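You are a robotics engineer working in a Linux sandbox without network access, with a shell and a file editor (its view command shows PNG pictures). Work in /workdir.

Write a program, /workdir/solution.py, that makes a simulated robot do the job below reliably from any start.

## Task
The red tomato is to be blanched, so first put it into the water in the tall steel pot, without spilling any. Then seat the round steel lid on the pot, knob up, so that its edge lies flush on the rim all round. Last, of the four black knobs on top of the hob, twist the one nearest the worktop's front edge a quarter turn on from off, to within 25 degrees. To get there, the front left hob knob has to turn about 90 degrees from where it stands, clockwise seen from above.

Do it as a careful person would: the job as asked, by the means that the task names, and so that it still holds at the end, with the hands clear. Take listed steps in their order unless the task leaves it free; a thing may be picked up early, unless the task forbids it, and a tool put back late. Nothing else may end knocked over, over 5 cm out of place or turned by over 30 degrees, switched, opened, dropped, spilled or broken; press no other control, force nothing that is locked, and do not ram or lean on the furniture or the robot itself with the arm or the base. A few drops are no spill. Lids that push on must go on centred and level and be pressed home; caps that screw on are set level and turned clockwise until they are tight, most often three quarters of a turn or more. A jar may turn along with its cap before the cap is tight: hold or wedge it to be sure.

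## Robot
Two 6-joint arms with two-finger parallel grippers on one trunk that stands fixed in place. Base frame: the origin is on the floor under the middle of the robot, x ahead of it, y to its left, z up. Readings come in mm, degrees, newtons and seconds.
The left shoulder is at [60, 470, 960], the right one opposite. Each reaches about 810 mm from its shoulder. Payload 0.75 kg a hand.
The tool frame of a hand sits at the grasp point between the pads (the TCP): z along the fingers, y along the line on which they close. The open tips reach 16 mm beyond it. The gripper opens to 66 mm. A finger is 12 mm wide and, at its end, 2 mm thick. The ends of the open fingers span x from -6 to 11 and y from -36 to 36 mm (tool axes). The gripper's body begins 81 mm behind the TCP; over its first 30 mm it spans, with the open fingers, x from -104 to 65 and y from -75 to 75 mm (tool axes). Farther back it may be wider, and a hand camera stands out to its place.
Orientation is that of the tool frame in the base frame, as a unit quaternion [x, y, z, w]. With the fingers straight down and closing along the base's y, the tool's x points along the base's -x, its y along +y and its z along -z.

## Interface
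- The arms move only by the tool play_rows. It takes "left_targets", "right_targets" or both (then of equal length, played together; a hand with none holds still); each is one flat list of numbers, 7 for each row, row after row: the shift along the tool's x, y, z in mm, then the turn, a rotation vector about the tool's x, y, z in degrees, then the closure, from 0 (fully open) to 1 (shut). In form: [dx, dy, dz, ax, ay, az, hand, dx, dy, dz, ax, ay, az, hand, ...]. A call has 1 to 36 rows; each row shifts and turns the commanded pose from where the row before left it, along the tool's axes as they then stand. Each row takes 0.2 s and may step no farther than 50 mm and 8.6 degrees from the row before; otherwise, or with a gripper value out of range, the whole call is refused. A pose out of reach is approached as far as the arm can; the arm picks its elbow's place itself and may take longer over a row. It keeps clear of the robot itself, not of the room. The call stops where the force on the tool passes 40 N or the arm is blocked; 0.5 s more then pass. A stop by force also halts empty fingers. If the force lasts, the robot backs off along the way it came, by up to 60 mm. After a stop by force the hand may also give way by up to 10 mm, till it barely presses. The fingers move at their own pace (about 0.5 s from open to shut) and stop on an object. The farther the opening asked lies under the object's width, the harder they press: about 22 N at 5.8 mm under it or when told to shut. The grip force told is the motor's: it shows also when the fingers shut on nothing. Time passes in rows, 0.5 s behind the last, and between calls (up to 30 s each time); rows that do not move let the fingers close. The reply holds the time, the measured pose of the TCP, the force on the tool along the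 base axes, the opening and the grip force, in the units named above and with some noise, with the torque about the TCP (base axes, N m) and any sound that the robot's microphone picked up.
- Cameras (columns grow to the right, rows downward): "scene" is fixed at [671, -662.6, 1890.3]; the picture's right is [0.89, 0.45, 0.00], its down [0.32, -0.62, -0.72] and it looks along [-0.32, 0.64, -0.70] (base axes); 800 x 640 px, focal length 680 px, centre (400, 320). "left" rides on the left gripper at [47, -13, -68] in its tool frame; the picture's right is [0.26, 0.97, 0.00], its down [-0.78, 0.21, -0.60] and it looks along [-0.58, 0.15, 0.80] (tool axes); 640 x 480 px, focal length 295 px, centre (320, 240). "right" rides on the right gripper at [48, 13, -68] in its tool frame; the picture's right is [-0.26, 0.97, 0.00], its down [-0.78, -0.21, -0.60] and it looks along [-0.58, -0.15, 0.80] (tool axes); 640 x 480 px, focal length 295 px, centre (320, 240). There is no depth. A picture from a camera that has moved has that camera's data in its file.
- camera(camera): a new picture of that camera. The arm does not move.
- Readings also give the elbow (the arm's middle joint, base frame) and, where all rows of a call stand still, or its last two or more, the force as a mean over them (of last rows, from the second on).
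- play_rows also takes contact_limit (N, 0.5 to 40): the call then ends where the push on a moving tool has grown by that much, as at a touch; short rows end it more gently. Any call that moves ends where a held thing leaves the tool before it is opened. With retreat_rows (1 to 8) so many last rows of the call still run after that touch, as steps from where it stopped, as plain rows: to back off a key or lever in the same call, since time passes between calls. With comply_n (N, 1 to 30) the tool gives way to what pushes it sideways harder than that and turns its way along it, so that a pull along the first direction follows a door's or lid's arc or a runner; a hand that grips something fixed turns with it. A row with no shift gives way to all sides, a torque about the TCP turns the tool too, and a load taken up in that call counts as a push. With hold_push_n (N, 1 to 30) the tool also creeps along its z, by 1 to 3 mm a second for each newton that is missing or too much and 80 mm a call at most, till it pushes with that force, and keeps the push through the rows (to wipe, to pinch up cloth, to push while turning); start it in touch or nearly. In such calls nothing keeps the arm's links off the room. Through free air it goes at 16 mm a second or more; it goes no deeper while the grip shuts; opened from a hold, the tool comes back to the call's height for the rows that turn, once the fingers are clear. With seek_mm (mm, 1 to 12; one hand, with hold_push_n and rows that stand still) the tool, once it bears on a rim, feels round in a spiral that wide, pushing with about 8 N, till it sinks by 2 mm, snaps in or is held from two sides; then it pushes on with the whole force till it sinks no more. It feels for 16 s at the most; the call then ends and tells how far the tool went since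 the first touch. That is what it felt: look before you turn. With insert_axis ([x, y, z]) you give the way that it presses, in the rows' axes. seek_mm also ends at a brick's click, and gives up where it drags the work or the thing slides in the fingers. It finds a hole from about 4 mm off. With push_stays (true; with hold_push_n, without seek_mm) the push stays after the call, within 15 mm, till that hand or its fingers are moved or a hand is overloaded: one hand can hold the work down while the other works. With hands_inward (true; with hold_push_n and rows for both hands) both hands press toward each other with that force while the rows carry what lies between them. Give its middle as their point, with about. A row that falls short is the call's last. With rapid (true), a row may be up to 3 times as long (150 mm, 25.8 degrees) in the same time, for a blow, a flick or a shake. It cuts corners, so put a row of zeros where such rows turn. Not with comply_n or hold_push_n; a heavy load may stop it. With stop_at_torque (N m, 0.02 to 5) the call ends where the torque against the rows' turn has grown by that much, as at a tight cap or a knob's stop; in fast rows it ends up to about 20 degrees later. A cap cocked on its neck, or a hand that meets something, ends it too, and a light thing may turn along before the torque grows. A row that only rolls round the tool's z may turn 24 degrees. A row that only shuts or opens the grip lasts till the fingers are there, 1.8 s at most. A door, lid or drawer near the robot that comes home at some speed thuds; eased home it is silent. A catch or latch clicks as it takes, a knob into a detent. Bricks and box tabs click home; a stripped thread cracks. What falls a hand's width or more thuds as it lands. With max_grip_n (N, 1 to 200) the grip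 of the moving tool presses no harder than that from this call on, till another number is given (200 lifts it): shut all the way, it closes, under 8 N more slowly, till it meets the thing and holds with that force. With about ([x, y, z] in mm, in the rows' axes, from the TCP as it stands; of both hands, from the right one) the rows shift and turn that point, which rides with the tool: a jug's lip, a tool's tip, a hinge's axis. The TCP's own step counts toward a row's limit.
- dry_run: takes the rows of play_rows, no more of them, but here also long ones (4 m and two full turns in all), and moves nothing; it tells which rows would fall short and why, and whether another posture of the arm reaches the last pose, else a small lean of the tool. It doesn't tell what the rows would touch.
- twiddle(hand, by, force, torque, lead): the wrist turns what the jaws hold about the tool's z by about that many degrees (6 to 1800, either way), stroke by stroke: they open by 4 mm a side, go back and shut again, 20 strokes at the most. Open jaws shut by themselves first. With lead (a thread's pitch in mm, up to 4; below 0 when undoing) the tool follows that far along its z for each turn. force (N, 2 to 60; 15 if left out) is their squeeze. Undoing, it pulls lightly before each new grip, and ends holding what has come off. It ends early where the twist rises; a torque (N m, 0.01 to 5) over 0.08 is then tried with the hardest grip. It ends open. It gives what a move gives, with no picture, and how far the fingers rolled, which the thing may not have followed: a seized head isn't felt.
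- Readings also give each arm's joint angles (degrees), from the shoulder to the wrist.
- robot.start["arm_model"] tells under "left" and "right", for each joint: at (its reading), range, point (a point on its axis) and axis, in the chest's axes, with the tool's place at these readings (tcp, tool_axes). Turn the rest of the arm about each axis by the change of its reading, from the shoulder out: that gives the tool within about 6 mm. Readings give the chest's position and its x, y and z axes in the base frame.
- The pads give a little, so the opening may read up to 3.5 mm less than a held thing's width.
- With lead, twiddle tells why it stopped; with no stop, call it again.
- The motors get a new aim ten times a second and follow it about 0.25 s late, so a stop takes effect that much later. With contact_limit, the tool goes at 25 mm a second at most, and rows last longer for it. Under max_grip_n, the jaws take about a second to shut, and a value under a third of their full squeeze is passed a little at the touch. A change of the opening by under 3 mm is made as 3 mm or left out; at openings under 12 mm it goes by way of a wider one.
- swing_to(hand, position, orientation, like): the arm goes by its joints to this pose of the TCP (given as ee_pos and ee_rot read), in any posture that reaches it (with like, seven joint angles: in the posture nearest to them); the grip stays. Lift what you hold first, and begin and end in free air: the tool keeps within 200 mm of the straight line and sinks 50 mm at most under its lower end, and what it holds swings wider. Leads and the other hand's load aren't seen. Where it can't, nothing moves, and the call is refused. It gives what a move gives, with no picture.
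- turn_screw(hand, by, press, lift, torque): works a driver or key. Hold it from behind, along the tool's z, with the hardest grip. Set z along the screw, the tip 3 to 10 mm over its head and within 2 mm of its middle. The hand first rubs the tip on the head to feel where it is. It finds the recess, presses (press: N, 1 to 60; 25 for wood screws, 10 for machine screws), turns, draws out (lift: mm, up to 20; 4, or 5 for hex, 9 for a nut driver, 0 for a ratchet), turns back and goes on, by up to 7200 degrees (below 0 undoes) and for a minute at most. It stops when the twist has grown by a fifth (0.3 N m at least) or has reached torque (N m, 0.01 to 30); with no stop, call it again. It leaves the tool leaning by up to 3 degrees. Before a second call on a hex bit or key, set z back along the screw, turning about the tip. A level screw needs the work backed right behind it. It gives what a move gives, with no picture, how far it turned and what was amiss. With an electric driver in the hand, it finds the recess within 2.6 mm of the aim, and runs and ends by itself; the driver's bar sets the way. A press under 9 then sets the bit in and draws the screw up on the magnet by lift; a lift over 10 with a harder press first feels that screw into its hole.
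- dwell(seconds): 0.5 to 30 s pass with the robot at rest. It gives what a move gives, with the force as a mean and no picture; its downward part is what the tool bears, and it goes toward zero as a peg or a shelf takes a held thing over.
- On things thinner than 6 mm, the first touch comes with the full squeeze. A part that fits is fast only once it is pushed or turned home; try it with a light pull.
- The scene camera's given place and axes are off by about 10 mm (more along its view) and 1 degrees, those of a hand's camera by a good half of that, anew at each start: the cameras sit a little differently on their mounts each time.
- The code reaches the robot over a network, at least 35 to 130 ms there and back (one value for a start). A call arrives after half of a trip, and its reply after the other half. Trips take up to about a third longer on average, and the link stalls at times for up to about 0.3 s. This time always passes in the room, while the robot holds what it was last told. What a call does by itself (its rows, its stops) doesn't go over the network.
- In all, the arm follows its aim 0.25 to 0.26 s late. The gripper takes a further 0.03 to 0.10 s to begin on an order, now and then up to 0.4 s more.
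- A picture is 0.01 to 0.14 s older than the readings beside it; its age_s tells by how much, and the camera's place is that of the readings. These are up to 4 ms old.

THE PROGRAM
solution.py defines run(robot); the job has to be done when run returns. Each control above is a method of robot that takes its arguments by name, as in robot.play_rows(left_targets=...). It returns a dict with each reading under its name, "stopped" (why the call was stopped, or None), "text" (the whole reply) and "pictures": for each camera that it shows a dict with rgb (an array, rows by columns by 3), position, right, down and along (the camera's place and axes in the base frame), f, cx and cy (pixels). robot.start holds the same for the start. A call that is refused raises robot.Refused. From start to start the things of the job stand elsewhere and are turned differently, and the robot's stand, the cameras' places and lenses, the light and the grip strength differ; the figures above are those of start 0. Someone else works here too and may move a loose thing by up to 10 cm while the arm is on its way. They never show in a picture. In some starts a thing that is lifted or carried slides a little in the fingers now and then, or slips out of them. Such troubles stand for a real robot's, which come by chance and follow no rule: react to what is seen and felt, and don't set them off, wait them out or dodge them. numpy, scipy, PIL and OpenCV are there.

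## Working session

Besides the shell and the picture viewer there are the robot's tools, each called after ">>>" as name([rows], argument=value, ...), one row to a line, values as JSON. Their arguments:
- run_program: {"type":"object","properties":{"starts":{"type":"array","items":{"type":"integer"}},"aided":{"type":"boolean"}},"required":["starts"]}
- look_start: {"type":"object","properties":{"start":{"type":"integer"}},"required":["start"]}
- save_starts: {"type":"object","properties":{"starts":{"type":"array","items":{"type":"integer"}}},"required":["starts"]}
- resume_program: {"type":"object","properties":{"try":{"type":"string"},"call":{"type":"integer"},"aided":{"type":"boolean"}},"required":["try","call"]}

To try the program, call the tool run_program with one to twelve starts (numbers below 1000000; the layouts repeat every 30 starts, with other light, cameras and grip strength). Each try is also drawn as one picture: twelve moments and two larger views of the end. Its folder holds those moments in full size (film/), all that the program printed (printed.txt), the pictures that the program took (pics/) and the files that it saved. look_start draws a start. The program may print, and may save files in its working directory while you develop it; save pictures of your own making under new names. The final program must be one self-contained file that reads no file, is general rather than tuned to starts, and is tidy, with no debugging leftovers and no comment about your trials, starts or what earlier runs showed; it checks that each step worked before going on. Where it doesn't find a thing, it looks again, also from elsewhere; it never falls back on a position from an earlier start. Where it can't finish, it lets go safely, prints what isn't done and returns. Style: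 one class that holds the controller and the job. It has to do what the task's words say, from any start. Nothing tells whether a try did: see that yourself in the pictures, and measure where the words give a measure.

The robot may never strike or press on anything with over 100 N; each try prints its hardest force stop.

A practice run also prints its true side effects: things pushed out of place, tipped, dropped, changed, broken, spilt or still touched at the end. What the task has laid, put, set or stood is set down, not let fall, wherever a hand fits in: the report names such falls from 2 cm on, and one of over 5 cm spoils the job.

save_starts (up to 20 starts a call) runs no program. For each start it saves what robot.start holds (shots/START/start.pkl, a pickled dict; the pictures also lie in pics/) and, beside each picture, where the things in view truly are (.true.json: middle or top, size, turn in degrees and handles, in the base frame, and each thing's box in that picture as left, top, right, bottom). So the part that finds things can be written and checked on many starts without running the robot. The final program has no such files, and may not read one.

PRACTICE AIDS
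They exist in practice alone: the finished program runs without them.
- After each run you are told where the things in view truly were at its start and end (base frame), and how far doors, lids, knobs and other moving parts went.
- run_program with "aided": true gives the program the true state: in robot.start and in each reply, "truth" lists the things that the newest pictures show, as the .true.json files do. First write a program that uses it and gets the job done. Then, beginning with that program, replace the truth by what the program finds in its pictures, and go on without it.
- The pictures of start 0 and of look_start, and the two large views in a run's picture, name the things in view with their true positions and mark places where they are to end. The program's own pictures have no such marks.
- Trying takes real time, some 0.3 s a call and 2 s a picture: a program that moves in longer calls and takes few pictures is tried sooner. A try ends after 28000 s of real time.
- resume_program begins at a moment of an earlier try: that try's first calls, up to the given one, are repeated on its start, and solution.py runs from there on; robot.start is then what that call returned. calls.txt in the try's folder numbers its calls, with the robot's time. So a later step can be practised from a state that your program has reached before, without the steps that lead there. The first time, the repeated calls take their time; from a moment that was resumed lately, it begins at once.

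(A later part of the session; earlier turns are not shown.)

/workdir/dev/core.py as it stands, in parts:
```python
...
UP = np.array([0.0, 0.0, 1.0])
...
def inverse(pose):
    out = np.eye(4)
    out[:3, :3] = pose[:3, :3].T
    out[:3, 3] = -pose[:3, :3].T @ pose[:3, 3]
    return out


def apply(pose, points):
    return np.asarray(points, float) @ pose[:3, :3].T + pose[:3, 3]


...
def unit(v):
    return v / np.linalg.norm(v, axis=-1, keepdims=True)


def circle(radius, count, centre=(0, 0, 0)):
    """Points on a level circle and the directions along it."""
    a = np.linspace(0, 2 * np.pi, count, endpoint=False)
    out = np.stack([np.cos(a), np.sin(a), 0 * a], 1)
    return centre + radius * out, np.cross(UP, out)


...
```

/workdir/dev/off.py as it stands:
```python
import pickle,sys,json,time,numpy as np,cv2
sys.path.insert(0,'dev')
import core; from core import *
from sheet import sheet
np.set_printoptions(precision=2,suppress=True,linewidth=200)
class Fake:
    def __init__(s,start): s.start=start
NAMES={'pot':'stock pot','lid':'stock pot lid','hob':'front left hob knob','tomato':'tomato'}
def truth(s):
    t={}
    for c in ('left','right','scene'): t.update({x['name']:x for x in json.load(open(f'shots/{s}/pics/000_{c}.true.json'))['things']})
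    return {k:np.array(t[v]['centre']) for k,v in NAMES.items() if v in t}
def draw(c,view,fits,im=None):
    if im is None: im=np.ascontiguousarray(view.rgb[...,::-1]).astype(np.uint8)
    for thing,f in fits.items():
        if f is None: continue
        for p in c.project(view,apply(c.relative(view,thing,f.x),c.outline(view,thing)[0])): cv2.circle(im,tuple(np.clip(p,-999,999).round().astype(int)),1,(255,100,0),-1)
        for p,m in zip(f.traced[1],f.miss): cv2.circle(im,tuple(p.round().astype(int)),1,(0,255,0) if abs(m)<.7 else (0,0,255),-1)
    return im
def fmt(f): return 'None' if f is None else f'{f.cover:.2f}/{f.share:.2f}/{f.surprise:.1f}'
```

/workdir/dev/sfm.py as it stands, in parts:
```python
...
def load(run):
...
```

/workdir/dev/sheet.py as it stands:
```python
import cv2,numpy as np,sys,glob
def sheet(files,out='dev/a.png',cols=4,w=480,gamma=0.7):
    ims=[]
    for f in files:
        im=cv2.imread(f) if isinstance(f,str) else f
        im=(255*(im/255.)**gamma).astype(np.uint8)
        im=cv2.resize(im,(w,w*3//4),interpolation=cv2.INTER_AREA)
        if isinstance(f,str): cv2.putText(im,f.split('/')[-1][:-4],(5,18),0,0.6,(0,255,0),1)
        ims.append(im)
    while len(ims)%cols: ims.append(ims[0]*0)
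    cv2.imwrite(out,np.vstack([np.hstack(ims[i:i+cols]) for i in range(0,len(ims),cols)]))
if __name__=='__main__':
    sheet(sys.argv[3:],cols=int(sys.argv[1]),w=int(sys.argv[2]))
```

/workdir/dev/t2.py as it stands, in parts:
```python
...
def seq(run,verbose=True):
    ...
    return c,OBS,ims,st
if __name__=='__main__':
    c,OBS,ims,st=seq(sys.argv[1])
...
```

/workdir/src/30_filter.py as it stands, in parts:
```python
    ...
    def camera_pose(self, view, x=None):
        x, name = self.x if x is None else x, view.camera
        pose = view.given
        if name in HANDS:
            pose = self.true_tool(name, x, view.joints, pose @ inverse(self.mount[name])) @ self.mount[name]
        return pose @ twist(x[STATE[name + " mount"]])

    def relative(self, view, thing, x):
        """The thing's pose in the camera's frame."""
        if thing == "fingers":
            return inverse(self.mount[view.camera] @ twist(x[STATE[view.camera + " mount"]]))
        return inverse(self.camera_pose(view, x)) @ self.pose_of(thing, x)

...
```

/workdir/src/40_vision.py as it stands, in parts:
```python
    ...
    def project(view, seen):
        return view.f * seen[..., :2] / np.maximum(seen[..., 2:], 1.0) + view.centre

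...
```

View /workdir/start0/pics/000_scene.png

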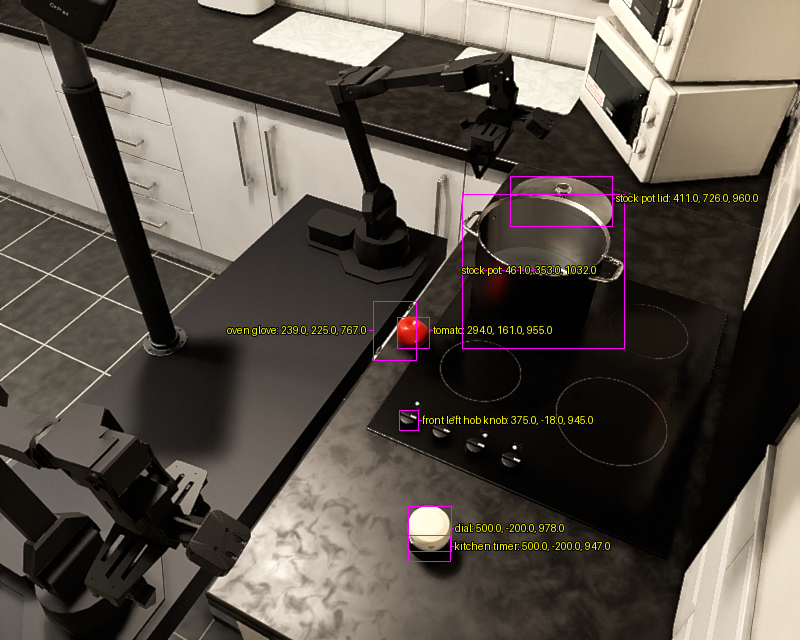

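```bash
cd /workdir; cat > dev/tab.py <<'E'
import sys; sys.path.insert(0,'dev')
from off import *
import json
L={}
for s in range(30):
    t={}
    for c in ('left','right','scene'): t.update({x['name']:x for x in json.load(open(f'shots/{s}/pics/000_{c}.true.json'))['things']})
    T=truth(s); st=pickle.load(open(f'shots/{s}/start.pkl','rb'))
    L[s]=dict(T,yaw=t['stock pot']['yaw'])
    sh=np.array([60,470])
    print(s,*[f"{k} {T[k][:2].astype(int)} r{np.linalg.norm(T[k][:2]-sh):.0f}" for k in('tomato','pot','lid','hob') if k in T],'yaw',t['stock pot']['yaw'],'tom',t['tomato']['yaw'],t['tomato']['tilt'],t['tomato']['size'],'cam',np.round(st['pictures']['scene']['position']))
pickle.dump(L,open('dev/layouts.pkl','wb'))
E
python dev/tab.py; python dev/t2.py 004_start3 | tail -45
```

```text
0 tomato [294 161] r388 pot [461 353] r418 lid [411 726] r434 hob [375 -18] r581 yaw 175.0 tom -91.0 6 [62.0, 62.0, 50.0] cam [ 671. -663. 1890.]
1 tomato [344 211] r384 pot [580 417] r523 lid [499 743] r517 hob [425  32] r570 yaw -173.0 tom -91.0 6 [62.0, 62.0, 50.0] cam [-569.  547. 2252.]
2 tomato [394 -39] r609 pot [494 161] r533 lid [513 516] r455 hob [ 475 -218] r803 yaw -89.0 tom -91.0 6 [62.0, 62.0, 50.0] cam [ 196. -884. 2163.]
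3 tomato [294 -39] r560 pot [524 176] r549 lid [368 498] r309 hob [ 375 -218] r757 yaw 24.0 tom -91.0 6 [62.0, 62.0, 50.0] cam [ 185. -633. 1935.]
4 tomato [394 -39] r609 pot [605 121] r647 lid [537 500] r478 hob [ 475 -218] r803 yaw -98.0 tom -91.0 6 [62.0, 62.0, 50.0] cam [ 433. -699. 1883.]
5 tomato [294 -39] r560 pot [512 185] r534 lid [357 533] r304 hob [ 375 -218] r757 yaw -84.0 tom -91.0 6 [62.0, 62.0, 50.0] cam [ 673.  724. 2011.]
6 tomato [294 -39] r560 pot [422 208] r447 lid [422 513] r365 hob [ 375 -218] r757 yaw -176.0 tom -91.0 6 [62.0, 62.0, 50.0] cam [ 231. -563. 1996.]
7 tomato [294 -39] r560 pot [469 200] r490 lid [379 555] r330 hob [ 375 -218] r757 yaw -180.0 tom -91.0 6 [62.0, 62.0, 50.0] cam [-626.  853. 1897.]
8 tomato [494 -39] r669 pot [623 137] r654 lid [570 480] r510 hob [ 575 -218] r859 yaw 169.0 tom -91.0 6 [62.0, 62.0, 50.0] cam [ 671. -657. 1904.]
9 tomato [294 -39] r560 pot [468 184] r498 lid [409 514] r352 hob [ 375 -218] r757 yaw -16.0 tom -91.0 6 [62.0, 62.0, 50.0] cam [ 260.  871. 1884.]
10 tomato [294 -39] r560 pot [488 188] r513 lid [375 535] r322 hob [ 375 -218] r757 yaw 17.0 tom -91.0 6 [62.0, 62.0, 50.0] cam [ 241. -639. 1952.]
11 tomato [294 -39] r560 pot [424 145] r488 lid [393 519] r337 hob [ 375 -218] r757 yaw 13.0 tom -91.0 6 [62.0, 62.0, 50.0] cam [ 317.  729. 2020.]
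12 tomato [394 -39] r609 pot [546 183] r564 lid [518 523] r461 hob [ 475 -218] r803 yaw 6.0 tom -91.0 6 [62.0, 62.0, 50.0] cam [ 118. -653. 1855.]
13 tomato [294 -39] r560 pot [437 177] r477 lid [350 560] r304 hob [ 375 -218] r757 yaw 20.0 tom -91.0 6 [62.0, 62.0, 50.0] cam [ 291. -660. 1934.]
14 tomato [394 -39] r609 pot [510 212] r519 lid [542 525] r485 hob [ 475 -218] r803 yaw 179.0 tom -91.0 6 [62.0, 62.0, 50.0] cam [-406.  755. 2123.]
15 tomato [394 -39] r609 pot [524 155] r561 lid [538 449] r478 hob [ 475 -218] r803 yaw -176.0 tom -91.0 6 [62.0, 62.0, 50.0] cam [ 820. -701. 1720.]
16 tomato [394 -39] r609 pot [594 204] r597 lid [455 540] r401 hob [ 475 -218] r803 yaw 125.0 tom -91.0 6 [62.0, 62.0, 50.0] cam [ 825.  869. 1827.]
17 tomato [394 -39] r609 pot [493 161] r532 lid [483 534] r428 hob [ 475 -218] r803 yaw -89.0 tom -91.0 6 [62.0, 62.0, 50.0] cam [-358.  640. 1708.]
18 tomato [294 -39] r560 pot [421 189] r457 lid [361 539] r309 hob [ 375 -218] r757 yaw 4.0 tom -91.0 6 [62.0, 62.0, 50.0] cam [ 272. -526. 2048.]
19 tomato [294 -39] r560 pot [409 124] r491 lid [410 527] r355 hob [ 375 -218] r757 yaw -1.0 tom -91.0 6 [62.0, 62.0, 50.0] cam [-289.  762. 1769.]
20 tomato [294 -39] r560 pot [533 191] r549 lid [441 514] r384 hob [ 375 -218] r757 yaw -172.0 tom -91.0 6 [62.0, 62.0, 50.0] cam [ 613.  796. 1942.]
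21 tomato [294 161] r388 pot [507 378] r456 lid [358 733] r397 hob [375 -18] r581 yaw -161.0 tom -91.0 6 [62.0, 62.0, 50.0] cam [ 766. -677. 1872.]
22 tomato [294 -39] r560 pot [467 197] r490 lid [484 536] r429 hob [ 375 -218] r757 yaw -16.0 tom -91.0 6 [62.0, 62.0, 50.0] cam [  12.  720. 1965.]
23 tomato [294 -39] r560 pot [414 163] r469 lid [441 469] r381 hob [ 375 -218] r757 yaw 176.0 tom -91.0 6 [62.0, 62.0, 50.0] cam [-284.  584. 1833.]
24 tomato [294 -39] r560 pot [429 147] r490 lid [508 449] r448 hob [ 375 -218] r757 yaw -4.0 tom -91.0 6 [62.0, 62.0, 50.0] cam [-184.  780. 2223.]
25 tomato [394 -39] r609 pot [606 202] r608 lid [449 522] r392 hob [ 475 -218] r803 yaw 83.0 tom -91.0 6 [62.0, 62.0, 50.0] cam [ 685. 1090. 2151.]
26 tomato [294 -39] r560 pot [499 126] r558 lid [417 513] r360 hob [ 375 -218] r757 yaw -96.0 tom -91.0 6 [62.0, 62.0, 50.0] cam [-102.  813. 2336.]
27 tomato [294 -39] r560 pot [421 153] r480 lid [397 510] r339 hob [ 375 -218] r757 yaw -10.0 tom -91.0 6 [62.0, 62.0, 50.0] cam [ 315.  763. 2030.]
28 tomato [494 -89] r708 pot [620 133] r654 lid [613 469] r553 hob [ 575 -268] r900 yaw 9.0 tom -91.0 6 [62.0, 62.0, 50.0] cam [ 470. -697. 1865.]
29 tomato [494 -39] r669 pot [625 175] r637 lid [570 480] r510 hob [ 575 -218] r859 yaw -94.0 tom -91.0 6 [62.0, 62.0, 50.0] cam [ 249.  635. 2002.]
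left 1.00/1.00/1.4 [ 4.76  0.3   2.08  0.04  0.03 -0.07]
right 1.00/1.00/1.5 [ 0.86  0.45  2.68 -0.58 -0.23 -0.18]
2 left lid 0.86/0.97/1.6 [-0.05  0.37  0.28 -4.37 -0.43  0.06] [-0.03  0.    0.09 -0.01 -0.01 -0.  ]
4 left lid 0.53/0.88/0.9 [-0.04  0.29  0.27 -4.26 -0.25  1.08] [-0.12 -0.04  0.01  0.   -0.04 -0.01]
6 left lid 0.41/0.89/0.7 [-0.04  0.32  0.2  -4.16 -0.19  1.42] [-0.17 -0.02 -0.08  0.01 -0.02 -0.02]
8 left lid 0.38/1.00/0.1 [-0.05  0.33  0.19 -4.15 -0.2   1.46] [-0.06 -0.02 -0.01  0.01 -0.01 -0.01]
10 left [-0.05  0.33  0.19 -4.15 -0.2   1.46] [-0.03 -0.01 -0.01  0.01 -0.01 -0.01]
12 left [-0.05  0.33  0.19 -4.15 -0.2   1.46] [-0.01 -0.   -0.    0.   -0.   -0.  ]
14 left [-0.05  0.33  0.19 -4.15 -0.2   1.46] [-0.01 -0.   -0.    0.   -0.   -0.  ]
16 left [-0.05  0.33  0.19 -4.15 -0.2   1.46] [-0. -0. -0.  0. -0. -0.]
18 left [-0.05  0.33  0.19 -4.15 -0.2   1.46] [-0. -0. -0.  0. -0. -0.]
20 left lid 0.34/0.82/0.5 [-0.04  0.35  0.15 -4.18 -0.21  1.46] [-0.17 -0.04  0.05 -0.   -0.06 -0.  ]
22 left lid 0.50/0.86/1.1 pot 0.30/0.77/2.2 [ 0.62  0.44 -0.08 -4.37  0.13  1.41] [-0.01  0.18  0.15 -0.02  0.15  0.07]
24 left lid 0.63/0.99/0.9 [ 0.6   0.41 -0.03 -4.39 -0.02  1.43] [ 0.   -0.14  0.22  0.11 -0.   -0.  ]
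26 left lid 0.42/1.00/0.4 [ 0.63  0.43 -0.03 -4.42 -0.05  1.47] [-0.04 -0.15  0.13  0.09 -0.03 -0.02]
28 left lid 0.38/0.85/0.7 pot 0.24/0.76/0.4 [ 0.75  0.44 -0.06 -4.36  0.    1.52] [ 0.28 -0.02  0.22  0.04  0.04  0.01]
30 left lid 0.32/0.83/0.7 pot 0.63/0.94/1.2 hob 0.16/0.58/2.2 [ 0.94  0.34  0.01 -4.32  0.04  1.63] [ 0.49  0.04  0.19  0.05 -0.02 -0.06]
32 left pot 0.71/0.96/1.4 hob 0.21/0.57/1.8 [ 0.93  0.25  0.   -4.29  0.12  1.66] [ 0.45  0.21  0.46  0.14 -0.1  -0.22]
34 left pot 0.52/0.85/1.2 hob 0.23/0.88/1.1 [ 0.99  0.32 -0.05 -4.31  0.13  1.72] [ 0.64 -0.05  0.3  -0.04 -0.17 -0.15]
36 left pot 0.23/0.96/3.3 hob 0.39/1.00/2.1 [ 1.01  0.62 -0.4  -4.26  0.4   1.76] [ 1.18  0.36  1.1  -0.01  0.11 -0.3 ]
38 left hob 0.40/1.00/1.7 [ 0.97  0.56 -0.35 -4.27  0.38  1.73] [ 0.41  0.39  0.42 -0.02 -0.1  -0.15]
40 left hob 0.31/0.92/1.5 [ 0.96  0.49 -0.3  -4.26  0.39  1.74] [ 0.42  0.46 -0.26 -0.01 -0.06 -0.16]
42 left [ 0.96  0.49 -0.3  -4.26  0.39  1.74] [ 0.24  0.26 -0.15 -0.01 -0.03 -0.09]
44 left hob 0.33/0.98/1.1 [ 0.95  0.49 -0.3  -4.21  0.38  1.75] [ 0.44  0.06 -0.33 -0.03  0.01 -0.14]
46 left [ 0.95  0.49 -0.3  -4.21  0.38  1.75] [ 0.17  0.03 -0.13 -0.01  0.   -0.05]
48 left pot 0.62/1.00/0.7 [ 0.95  0.48 -0.3  -4.22  0.37  1.75] [-0.23 -0.07 -0.26 -0.02 -0.07  0.02]
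50 left [ 0.95  0.48 -0.3  -4.22  0.37  1.75] [-0.02 -0.01 -0.03 -0.   -0.01  0.  ]
63 right [-0. -0. -0. -0. -0. -0.] [-0. -0. -0. -0. -0. -0.]
65 right [-0. -0. -0. -0. -0. -0.] [-0. -0. -0. -0. -0. -0.]
67 right [-0. -0. -0. -0. -0. -0.] [-0. -0. -0. -0. -0. -0.]
69 right hob 0.41/0.76/2.5 [ 0.31  0.09 -0.36  1.2  -2.    2.21] [-0.05  0.09  0.11  0.02 -0.07  0.02]
71 right hob 0.36/0.75/1.3 [ 0.61  0.11 -0.18  1.01 -2.31  2.46] [ 0.16  0.17  0.04  0.   -0.08  0.  ]
73 right [ 0.61  0.11 -0.18  1.01 -2.31  2.46] [ 0.04  0.04  0.01  0.   -0.02  0.  ]
75 right hob 0.32/0.85/1.0 [ 0.71  0.12 -0.19  0.86 -2.41  2.48] [-0.06 -0.14  0.02  0.07  0.05 -0.05]
77 right hob 0.36/0.76/0.9 [ 0.72  0.08 -0.07  0.86 -2.6   2.51] [ 0.26  0.09 -0.04 -0.02 -0.06  0.02]
79 right [ 0.72  0.08 -0.07  0.86 -2.6   2.51] [ 0.1   0.03 -0.01 -0.01 -0.02  0.01]
81 right [ 0.72  0.08 -0.07  0.86 -2.6   2.51] [ 0.04  0.01 -0.01 -0.   -0.01  0.  ]
83 right pot 0.29/0.62/1.7 hob 0.37/0.68/1.1 [ 0.57  0.09 -0.12  0.93 -2.59  2.34] [-0.41 -0.51 -0.17  0.08 -0.03  0.1 ]
85 right pot 0.57/0.57/0.9 hob 0.42/0.82/1.1 [ 0.55  0.12 -0.13  0.92 -2.63  2.27] [-0.58 -0.32 -0.09  0.11 -0.06  0.03]
87 right hob 0.26/0.98/0.5 [ 0.53  0.14 -0.14  0.95 -2.66  2.25] [-0.05  0.12  0.01 -0.03  0.03  0.04]
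[array([ 525.48,  182.57, 1125.94]), array([366.88, 503.15, 939.42]), array([ 381.27, -215.39,  935.94])] [ 381.27 -215.39  935.94    0.02   -0.01    0.45]
```

View /workdir/dev/a.png

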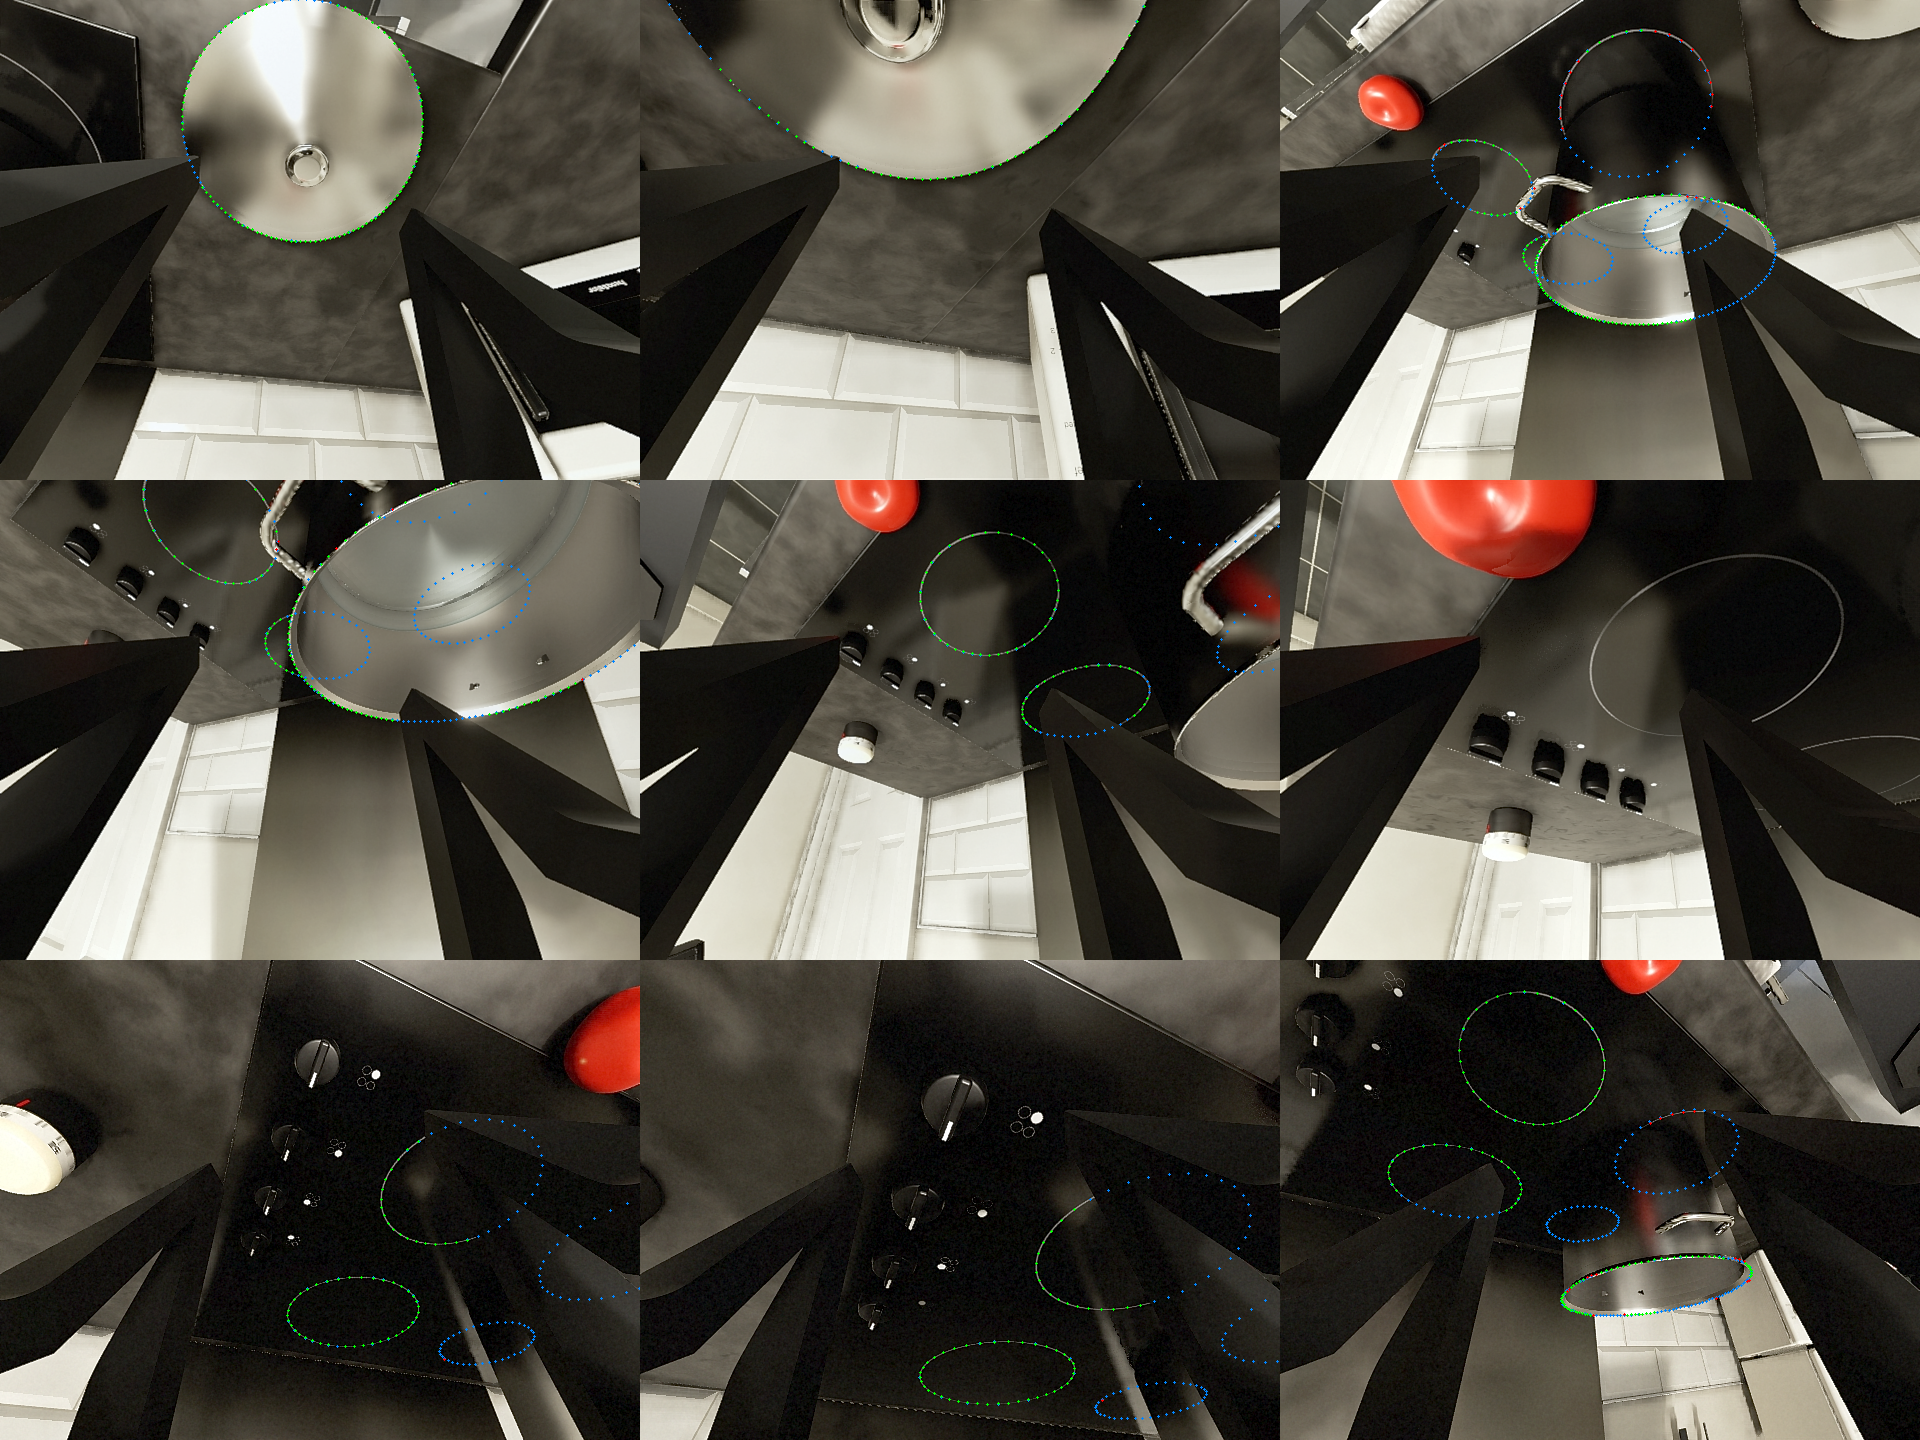

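```bash
cd /workdir; python - <<'E'
import pickle,numpy as np
st=pickle.load(open('shots/0/start.pkl','rb'))
for h in('left','right'):
    for k,v in st['arm_model'][h].items(): print(h,k,v)
print([k for k in st])
E
nproc; free -g | head -2
cat > dev/ba.py <<'E'
from t2 import *
from scipy.optimize import least_squares
from scipy.sparse import lil_matrix
runs=['004_start3','004_start33','004_start20']
D=[]
for r in runs:
    c,OBS,ims,st=seq(r,False); T=truth(int(r.split('start')[1])%30)
    D.append((c,OBS,T))
G0=np.r_[np.array(HOB_RINGS).ravel(),RIM_RADIUS,RIM_Z,LID_RADIUS,LID_Z]
names=['left joints','left mount','right joints','right mount','scene mount']
SP=np.r_[[1,1,1,4,2,2],[3.5,3.5,7,.45,.45,.45],[1,1,1,4,2,2],[3.5,3.5,7,.45,.45,.45],[8,8,18,.8,.8,.8]]
idx=np.concatenate([np.arange(66)[STATE[n]] for n in names])
p0=list(G0);blocks=[];pri=[]
for c,OBS,T in D:
    a=len(p0);p0+=list(c.x[idx]);pri+= [(a+i,SP[i]) for i in range(30)]
    b=len(p0);p0+=[0]*6;pri+=[(b+i,.4) for i in range(6)]
    sl={}
    for v,thing,f in OBS:
        if id(v) not in sl and v.camera!='scene':
            sl[id(v)]=len(p0);pri+=[(len(p0)+i,SLACK[i]) for i in range(6)];p0+=[0]*6
        blocks.append((c,v,thing,f,a,b,sl.get(id(v)),T))
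p0=np.array(p0,float)
def resid(p,B):
    c,v,thing,f,a,b,s,T=B
    x=np.zeros(66);x[idx]=p[a:a+30]
    if s: x[STATE[v.camera+' slack']]=p[s:s+6]
    x[STATE['hob']][:3]=[*(T['hob'][:2]+p[b:b+2]),936];x[STATE['pot']][:3]=[*(T['pot'][:2]+p[b+2:b+4]),p[13]];x[STATE['lid']][:3]=[*(T['lid'][:2]+p[b+4:b+6]),p[15]]
    P,px,n=f.traced;P=P.copy()
    if thing=='hob':
        R0=np.array(HOB_RINGS);k=np.argmin(np.abs(np.linalg.norm(P[:,None,:2]-R0[:,:2],axis=2)-R0[:,2]),1);R=p[:12].reshape(4,3)
        P[:,:2]=R[k,:2]+(P[:,:2]-R0[k,:2])*(R[k,2]/R0[k,2])[:,None]
    if thing=='pot': P*=p[12]/RIM_RADIUS
    if thing=='lid': P*=p[14]/LID_RADIUS
    return np.sum((px-c.project(v,apply(c.relative(v,thing,x),P)))*n,1)/.6
pi=np.array([i for i,_ in pri]);ps=np.array([s for _,s in pri])
p=p0.copy()
for it in range(8):
    H=np.zeros((len(p),len(p)));g=np.zeros(len(p));H[pi,pi]+=1/ps**2;g[pi]+=p[pi]/ps**2;H[range(16),range(16)]+=1e-3;rs={}
    for B in blocks:
        r=resid(p,B);cols=list(range(16))+list(range(B[4],B[4]+36))+(list(range(B[6],B[6]+6)) if B[6] else [])
        J=np.array([(resid(p+.01*(np.arange(len(p))==i),B)-r)/.01 for i in cols]).T;w=1/(1+(r/(3 if it<3 else 1.2))**2)
        H[np.ix_(cols,cols)]+=J.T@(w[:,None]*J);g[cols]+=J.T@(w*r);rs.setdefault(B[2],[]).append(r*.6)
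    p-=np.linalg.solve(H,g)
print({k:round(float(np.median(np.abs(np.concatenate(v)))),3) for k,v in rs.items()})
print(p[:12].reshape(4,3),p[12:16],np.sqrt(np.diag(np.linalg.inv(H)))[:16])
for a in sorted({B[4] for B in blocks}): print(p[a:a+36].reshape(6,6))
S=np.array([p[s:s+6] for s in {B[6] for B in blocks if B[6]}]);print('slack',S.std(0))
out=[]
for B in blocks:
    c,v,thing,f,a,b,s,T=B
    x=np.zeros(66);x[idx]=p[a:a+30]
    if s: x[STATE[v.camera+' slack']]=p[s:s+6]
    out.append(dict(run=a,cam=v.camera,thing=thing,pose=c.camera_pose(v,x),f=v.f,centre=v.centre,rgb=v.rgb.astype(np.uint8),T={k:np.r_[T[k][:2]+p[b+2*i:b+2*i+2],0] for i,k in enumerate(('hob','pot','lid'))}|{'tomato':T['tomato']}))
pickle.dump(out,open('dev/posed.pkl','wb'))
E
time python dev/ba.py; rm dev/sfm_*.pkl
```

```text
left at [0.04, -19.3, 0.0, 90.8, 0.04, 108.79, 0.04]
left range [[-175.0, 175.0], [-104.0, 70.0], [0.0, 0.0], [2.0, 178.0], [-175.0, 175.0], [-105.0, 126.0], [-175.0, 175.0]]
left point [[60.0, 470.0, -48.0], [60.0, 470.0, 0.0], [60.0, 470.0, 0.0], [17.1, 470.0, 302.8], [206.7, 469.9, 366.3], [301.6, 469.8, 398.0], [301.0, 469.8, 293.3]]
left axis [[0.0, 0.0, -1.0], [0.0007, 1.0, 0.0], [0.0, 0.0, 0.0], [0.0007, 1.0, 0.0], [-0.9483, 0.0007, -0.3173], [0.0009, 1.0, -0.0006], [0.0051, 0.0006, 1.0]]
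left slides [False, False, False, False, False, False, False]
left tcp [300.6, 469.7, 198.3]
left tool_axes [[-1.0, -0.0005, 0.0044], [-0.0005, 1.0, -0.0006], [-0.0044, -0.0006, -1.0]]
right at [0.05, -19.28, 0.0, 90.74, 0.1, 108.88, 0.12]
right range [[-175.0, 175.0], [-104.0, 70.0], [0.0, 0.0], [2.0, 178.0], [-175.0, 175.0], [-105.0, 126.0], [-175.0, 175.0]]
right point [[60.0, -470.0, -48.1], [60.0, -470.0, 0.0], [60.0, -470.0, 0.0], [17.1, -470.0, 302.8], [206.8, -469.9, 366.4], [301.6, -469.8, 398.3], [300.9, -469.6, 293.5]]
right axis [[0.0, 0.0, 1.0], [-0.0008, 1.0, 0.0], [0.0, 0.0, 0.0], [-0.0008, 1.0, 0.0], [0.9481, 0.0008, 0.3181], [-0.0014, 1.0, 0.0016], [-0.0059, 0.0016, -1.0]]
right slides [False, False, False, False, False, False, False]
right tcp [300.5, -469.5, 198.5]
right tool_axes [[-1.0, 0.0016, 0.0051], [0.0016, 1.0, 0.0016], [-0.0051, 0.0016, -1.0]]
['stopped', 'text', 'clock', 'left_ee_pos', 'left_ee_rot', 'left_wrist_force', 'left_torque', 'left_opening', 'left_grasp_force', 'left_joint angles', 'left_elbow', 'right_ee_pos', 'right_ee_rot', 'right_wrist_force', 'right_torque', 'right_opening', 'right_grasp_force', 'right_joint angles', 'right_elbow', 'chest position', 'chest axes', 'pictures', 'arm_model']
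2
               total        used        free      shared  buff/cache   available
Mem:               3           0           3           0           0           3
left 1.00/1.00/1.4 [ 4.76  0.3   2.08  0.04  0.03 -0.07]
right 1.00/1.00/1.5 [ 0.86  0.45  2.68 -0.58 -0.23 -0.18]
left 1.00/1.00/1.6 [ 1.38 -4.38  1.68  0.21  0.32 -0.13]
right 0.93/0.94/2.8 [-3.72 -2.63 16.3  -0.21 -0.39 -0.02]
left 1.00/1.00/1.6 [ 1.31 -1.68  4.81  0.14  0.16  0.56]
right 1.00/1.00/0.9 [ 1.29  2.58 -1.03  0.   -0.18 -0.07]
{'pot': 0.197, 'hob': 0.096, 'lid': 0.081, 'fingers': 0.086}
[[ 65.78 170.53  74.31]
 [310.33 171.1   94.17]
 [ 75.22 420.44  94.5 ]
 [319.67 420.95  74.44]] [ 121.96 1127.01  122.4   941.  ] [0.35 0.33 0.05 0.4  0.4  0.08 0.34 0.3  0.14 0.7  0.59 0.48 0.08 0.16 0.11 0.28]
[[  1.32   0.53  -0.46  -3.94   0.15   1.76]
 [  4.57   0.58   2.06   0.25   0.15  -0.03]
 [  0.44  -1.32   1.63   0.88  -2.93   2.5 ]
 [  1.09   0.34   2.7   -0.65  -0.36  -0.19]
 [ -5.28   8.27 -14.91  -0.35  -0.48  -0.11]
 [ -0.15   0.03   0.05   1.14  -0.     0.78]]
[[ 1.25  0.37 -0.38 -3.94  0.14  1.74]
 [ 0.71 -4.    1.71  0.51  0.73 -0.08]
 [ 0.3  -1.24  1.42  1.06 -2.74  2.22]
 [-3.67 -2.63 16.28 -0.2  -0.42 -0.02]
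 [-7.99 -2.63  3.93  0.63 -0.12 -0.81]
 [-0.03  0.57  0.19  1.2  -0.15  0.54]]
[[-1.97  0.21 -0.44  4.7   1.11  2.73]
 [ 1.81 -1.25  4.77  0.44 -0.12  0.58]
 [-0.07 -1.01  1.24  1.72 -2.12 -1.04]
 [ 1.15  2.68 -1.05  0.06 -0.1  -0.07]
 [ 1.12  0.14 11.33 -0.18  0.54 -1.03]
 [ 0.18 -0.6   0.37 -0.53 -0.83 -0.49]]
slack [0.55 0.45 0.47 0.11 0.12 0.1 ]
real	0m52.104s
user	0m51.827s
sys	0m2.353s
```

```bash
cd /workdir; cat > dev/ortho.py <<'E'
from off import *
V=pickle.load(open('dev/posed.pkl','rb'))
def proj(v,P):
    s=apply(inverse(v['pose']),P);return v['f']*s[...,:2]/np.maximum(s[...,2:],1)+v['centre'],s[...,2]
def warp(v,o,a,b,w,h,k):
    u,t=np.meshgrid((np.arange(w*k)+.5)/k-w/2,(np.arange(h*k)+.5)/k-h/2)
    px,_=proj(v,o+u[...,None]*a+t[...,None]*b)
    im=cv2.remap(v['rgb'][...,::-1].copy(),px[...,0].astype('f'),px[...,1].astype('f'),cv2.INTER_CUBIC)
    return (255*(im/255.)**.5).astype(np.uint8)
if __name__=='__main__':
    # triangulate white marks
    for name,guess in dict(d0=(-4,47,936),d1=(64,48,936),d2=(127,41,936),d3=(180,41,936),p0=(12,0,954),p1=(74,0,954),p2=(136,0,954),p3=(198,0,954)).items():
        A=np.zeros((3,3));b=np.zeros(3);R=[]
        for v in V:
            if v['thing']!='hob' or v['cam']=='scene': continue
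            px,d=proj(v,v['T']['hob']+guess)
            if d>330 or not(10<px[0]<630 and 10<px[1]<470): continue
            g=v['rgb'].mean(2);n,l,st,ce=cv2.connectedComponentsWithStats((g>110).astype(np.uint8))
            k=np.argmin(np.linalg.norm(ce-px,axis=1))
            if np.linalg.norm(ce[k]-px)*d/295>9 or st[k,4]>300: continue
            r=unit(np.r_[(ce[k]-v['centre'])/v['f'],1])@v['pose'][:3,:3].T;M=np.eye(3)-np.outer(r,r);e=v['pose'][:3,3]-v['T']['hob']
            A+=M;b+=M@e;R.append((M,e,st[k,4]*(d/295)**2))
        X=np.linalg.solve(A,b);print(name,X,len(R),np.median([np.linalg.norm(M@(X-e)) for M,e,_ in R]).round(2),np.median([a for _,_,a in R]).round())
    ims=[]
    L=sorted([v for v in V if v['thing']=='hob' and v['cam']!='scene' and 20<proj(v,v['T']['hob']+[0,0,945])[0][0]<620 and 20<proj(v,v['T']['hob']+[0,0,945])[0][1]<460],key=lambda v:np.linalg.norm(v['pose'][:3,3]-v['T']['hob']-[0,0,945]))
    for v in L[:10]:
        o=v['T']['hob']+[0,0,946];d=unit(o-v['pose'][:3,3]);a=unit(np.cross(d,UP));b=np.cross(d,a)
        im=warp(v,o,a,b,64,64,6);cv2.putText(im,f'el{np.degrees(np.arcsin(-d[2])):.0f} az{np.degrees(np.arctan2(d[1],d[0])):.0f}',(3,15),0,.5,(0,255,0));
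        for z in(936,948):
            for p in circle(19,24,v['T']['hob']+[0,0,z])[0]:
                e=v['pose'][:3,3];q=e+(p-e)*((o-e)@d)/((p-e)@d)-o;cv2.circle(im,(int((q@a+32)*6),int((q@b+32)*6)),1,(0,255,0) if z==936 else (0,0,255),-1)
        ims.append(im)
    L=sorted([v for v in V if v['thing']=='lid' and v['cam']!='scene' and 20<proj(v,v['T']['lid']+[0,0,975])[0][0]<620 and 20<proj(v,v['T']['lid']+[0,0,975])[0][1]<460],key=lambda v:v['pose'][2,3])
    for v in L[:10]:
        o=v['T']['lid']+[0,0,975];d=unit(o-v['pose'][:3,3]);a=unit(np.cross(d,UP));b=np.cross(d,a)
        im=warp(v,o,a,b,64,64,6);cv2.putText(im,f'el{np.degrees(np.arcsin(-d[2])):.0f} az{np.degrees(np.arctan2(d[1],d[0])):.0f}',(3,15),0,.5,(0,255,0));ims.append(im)
    while len(ims)%5: ims.append(ims[0]*0)
    cv2.imwrite('dev/a.png',np.vstack([np.hstack(ims[i:i+5]) for i in range(0,len(ims),5)]))
E
python dev/ortho.py
```

```text
d0 [ -3.04  44.6  935.82] 20 0.15 31.0
d1 [ 66.87  44.77 936.12] 24 0.5 31.0
d2 [129.61  38.07 935.1 ] 22 0.97 23.0
d3 [180.8   38.62 937.62] 15 1.42 26.0
p0 [ 10.65   0.72 956.97] 23 0.17 25.0
p1 [ 72.66   0.85 957.1 ] 23 0.24 23.0
p2 [134.59   0.89 957.16] 22 0.27 20.0
p3 [196.75   1.06 957.08] 17 0.18 17.0
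```

View /workdir/dev/a.png

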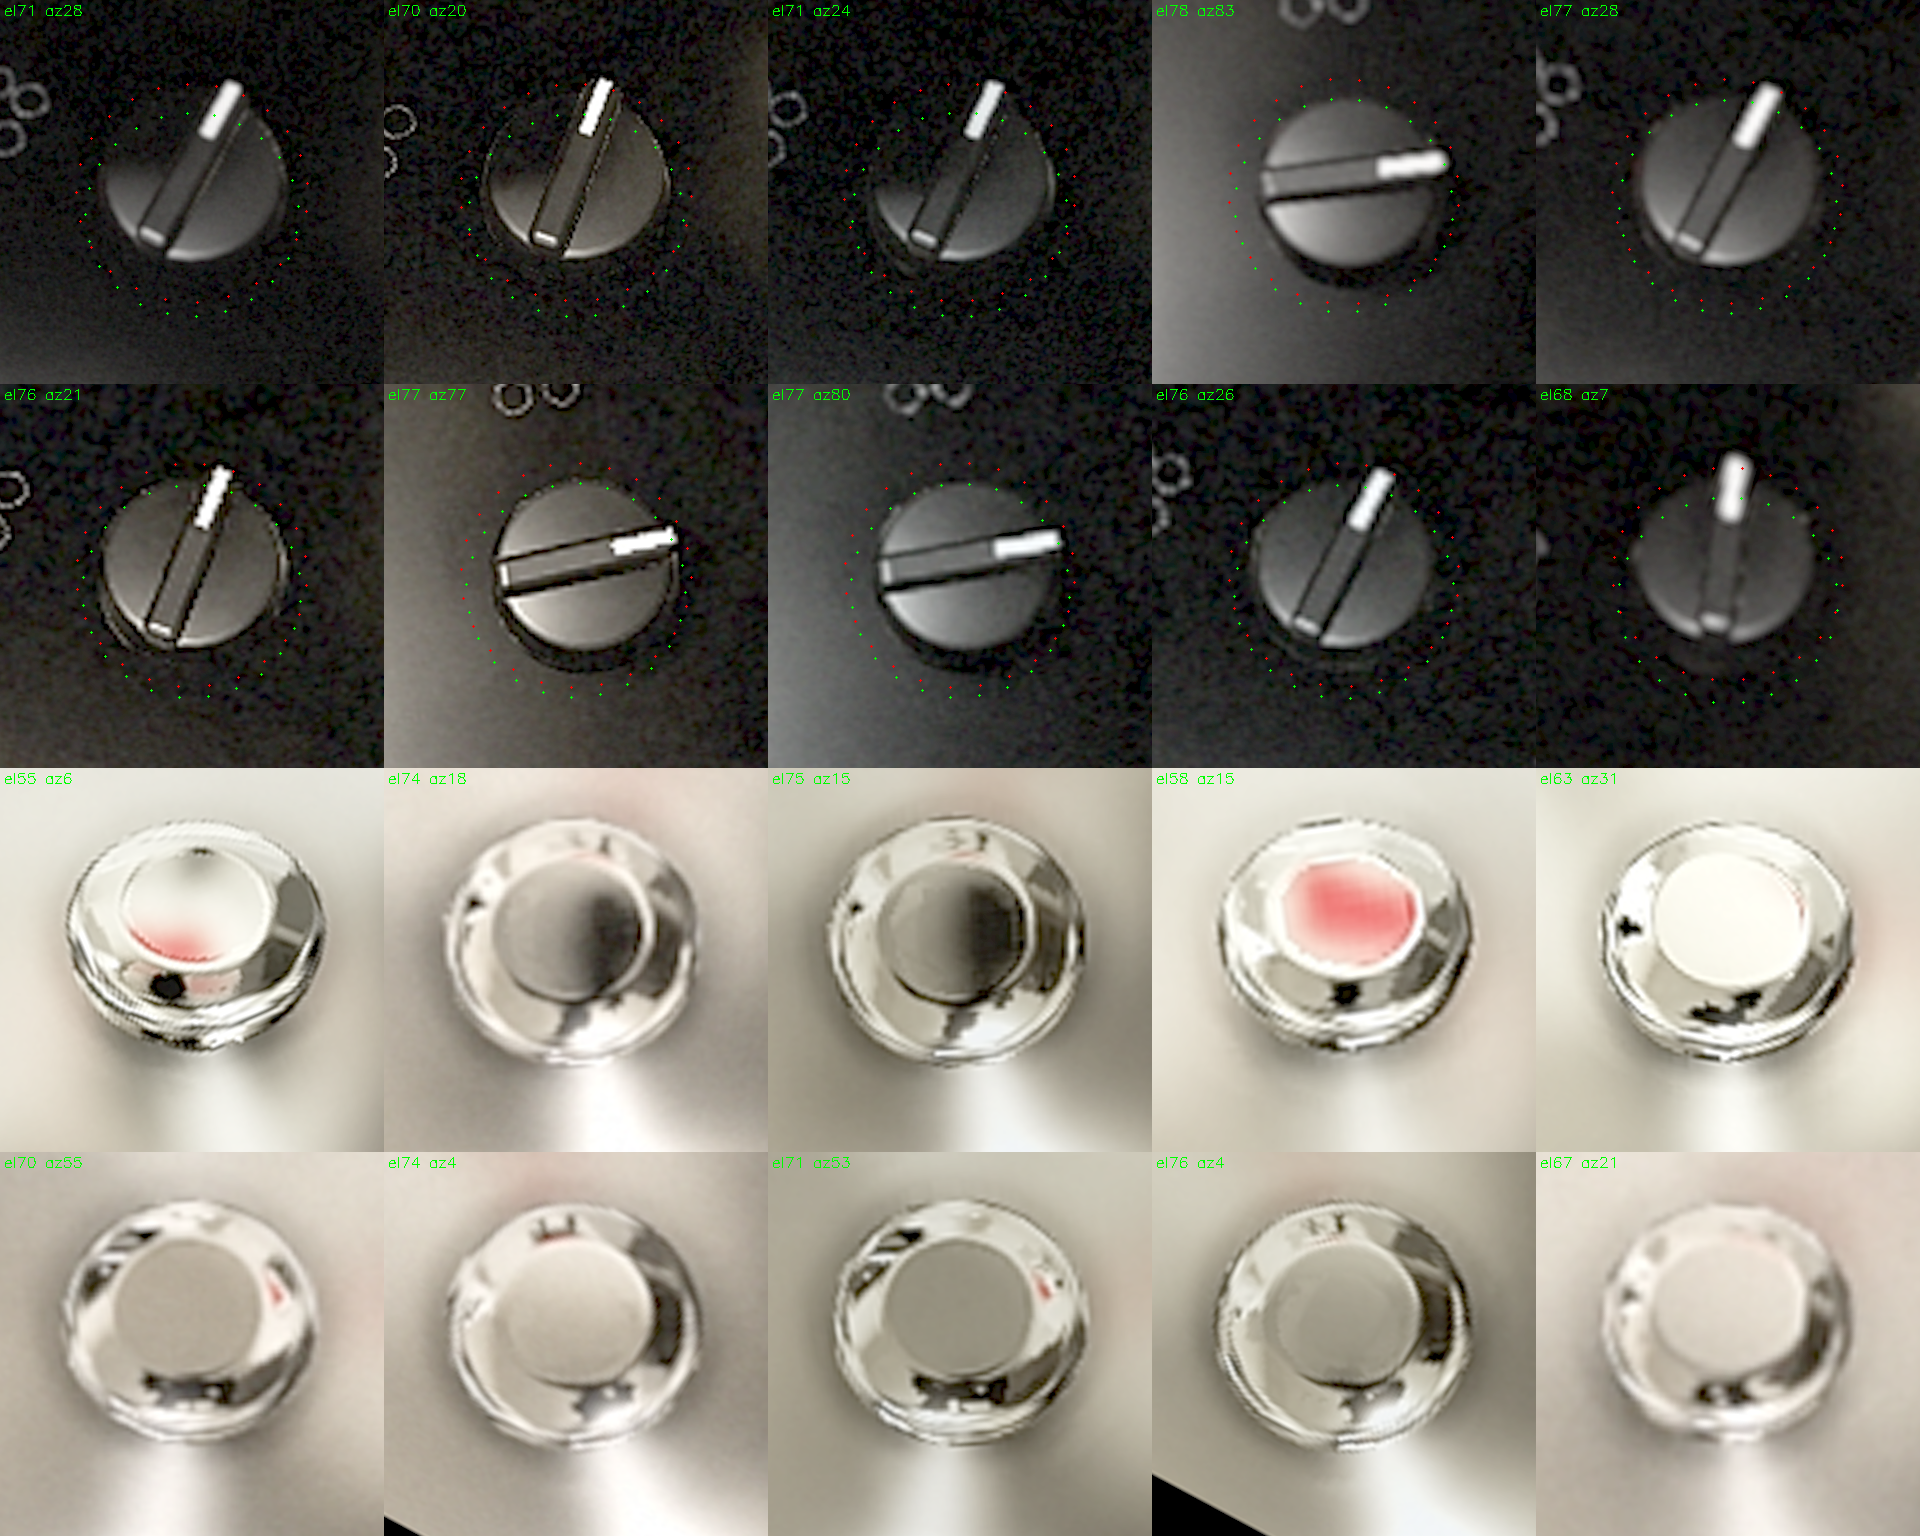

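```bash
cd /workdir; cat > dev/tom.py <<'E'
from ortho import *
ims=[];seen=set();g=np.mgrid[-40:40:1.,-40:40:1.,-32:36:1.].reshape(3,-1).T;keep=np.ones(len(g),bool);n=0
for v in V:
    key=tuple(v['pose'][:3,3].round())
    if key in seen: continue
    seen.add(key)
    o=v['T']['tomato'];px,d=proj(v,o)
    if v['cam']=='scene' or d<50 or d>450 or not(0<px[0]<640 and 0<px[1]<480): continue
    dd=unit(o-v['pose'][:3,3]);a=unit(np.cross(dd,UP));b=np.cross(dd,a)
    im=warp(v,o,a,b,80,80,4);cv2.circle(im,(160,160),124,(0,255,0),1);cv2.putText(im,f'el{np.degrees(np.arcsin(-dd[2])):.0f} az{np.degrees(np.arctan2(dd[1],dd[0])):.0f} d{np.linalg.norm(o-v["pose"][:3,3]):.0f}',(3,15),0,.5,(0,255,0));ims.append(im)
ims=ims[:18]
while len(ims)%6: ims.append(ims[0]*0)
cv2.imwrite('dev/a.png',np.vstack([np.hstack(ims[i:i+6]) for i in range(0,len(ims),6)]))
E
python dev/tom.py
```

```text
(no output)
```

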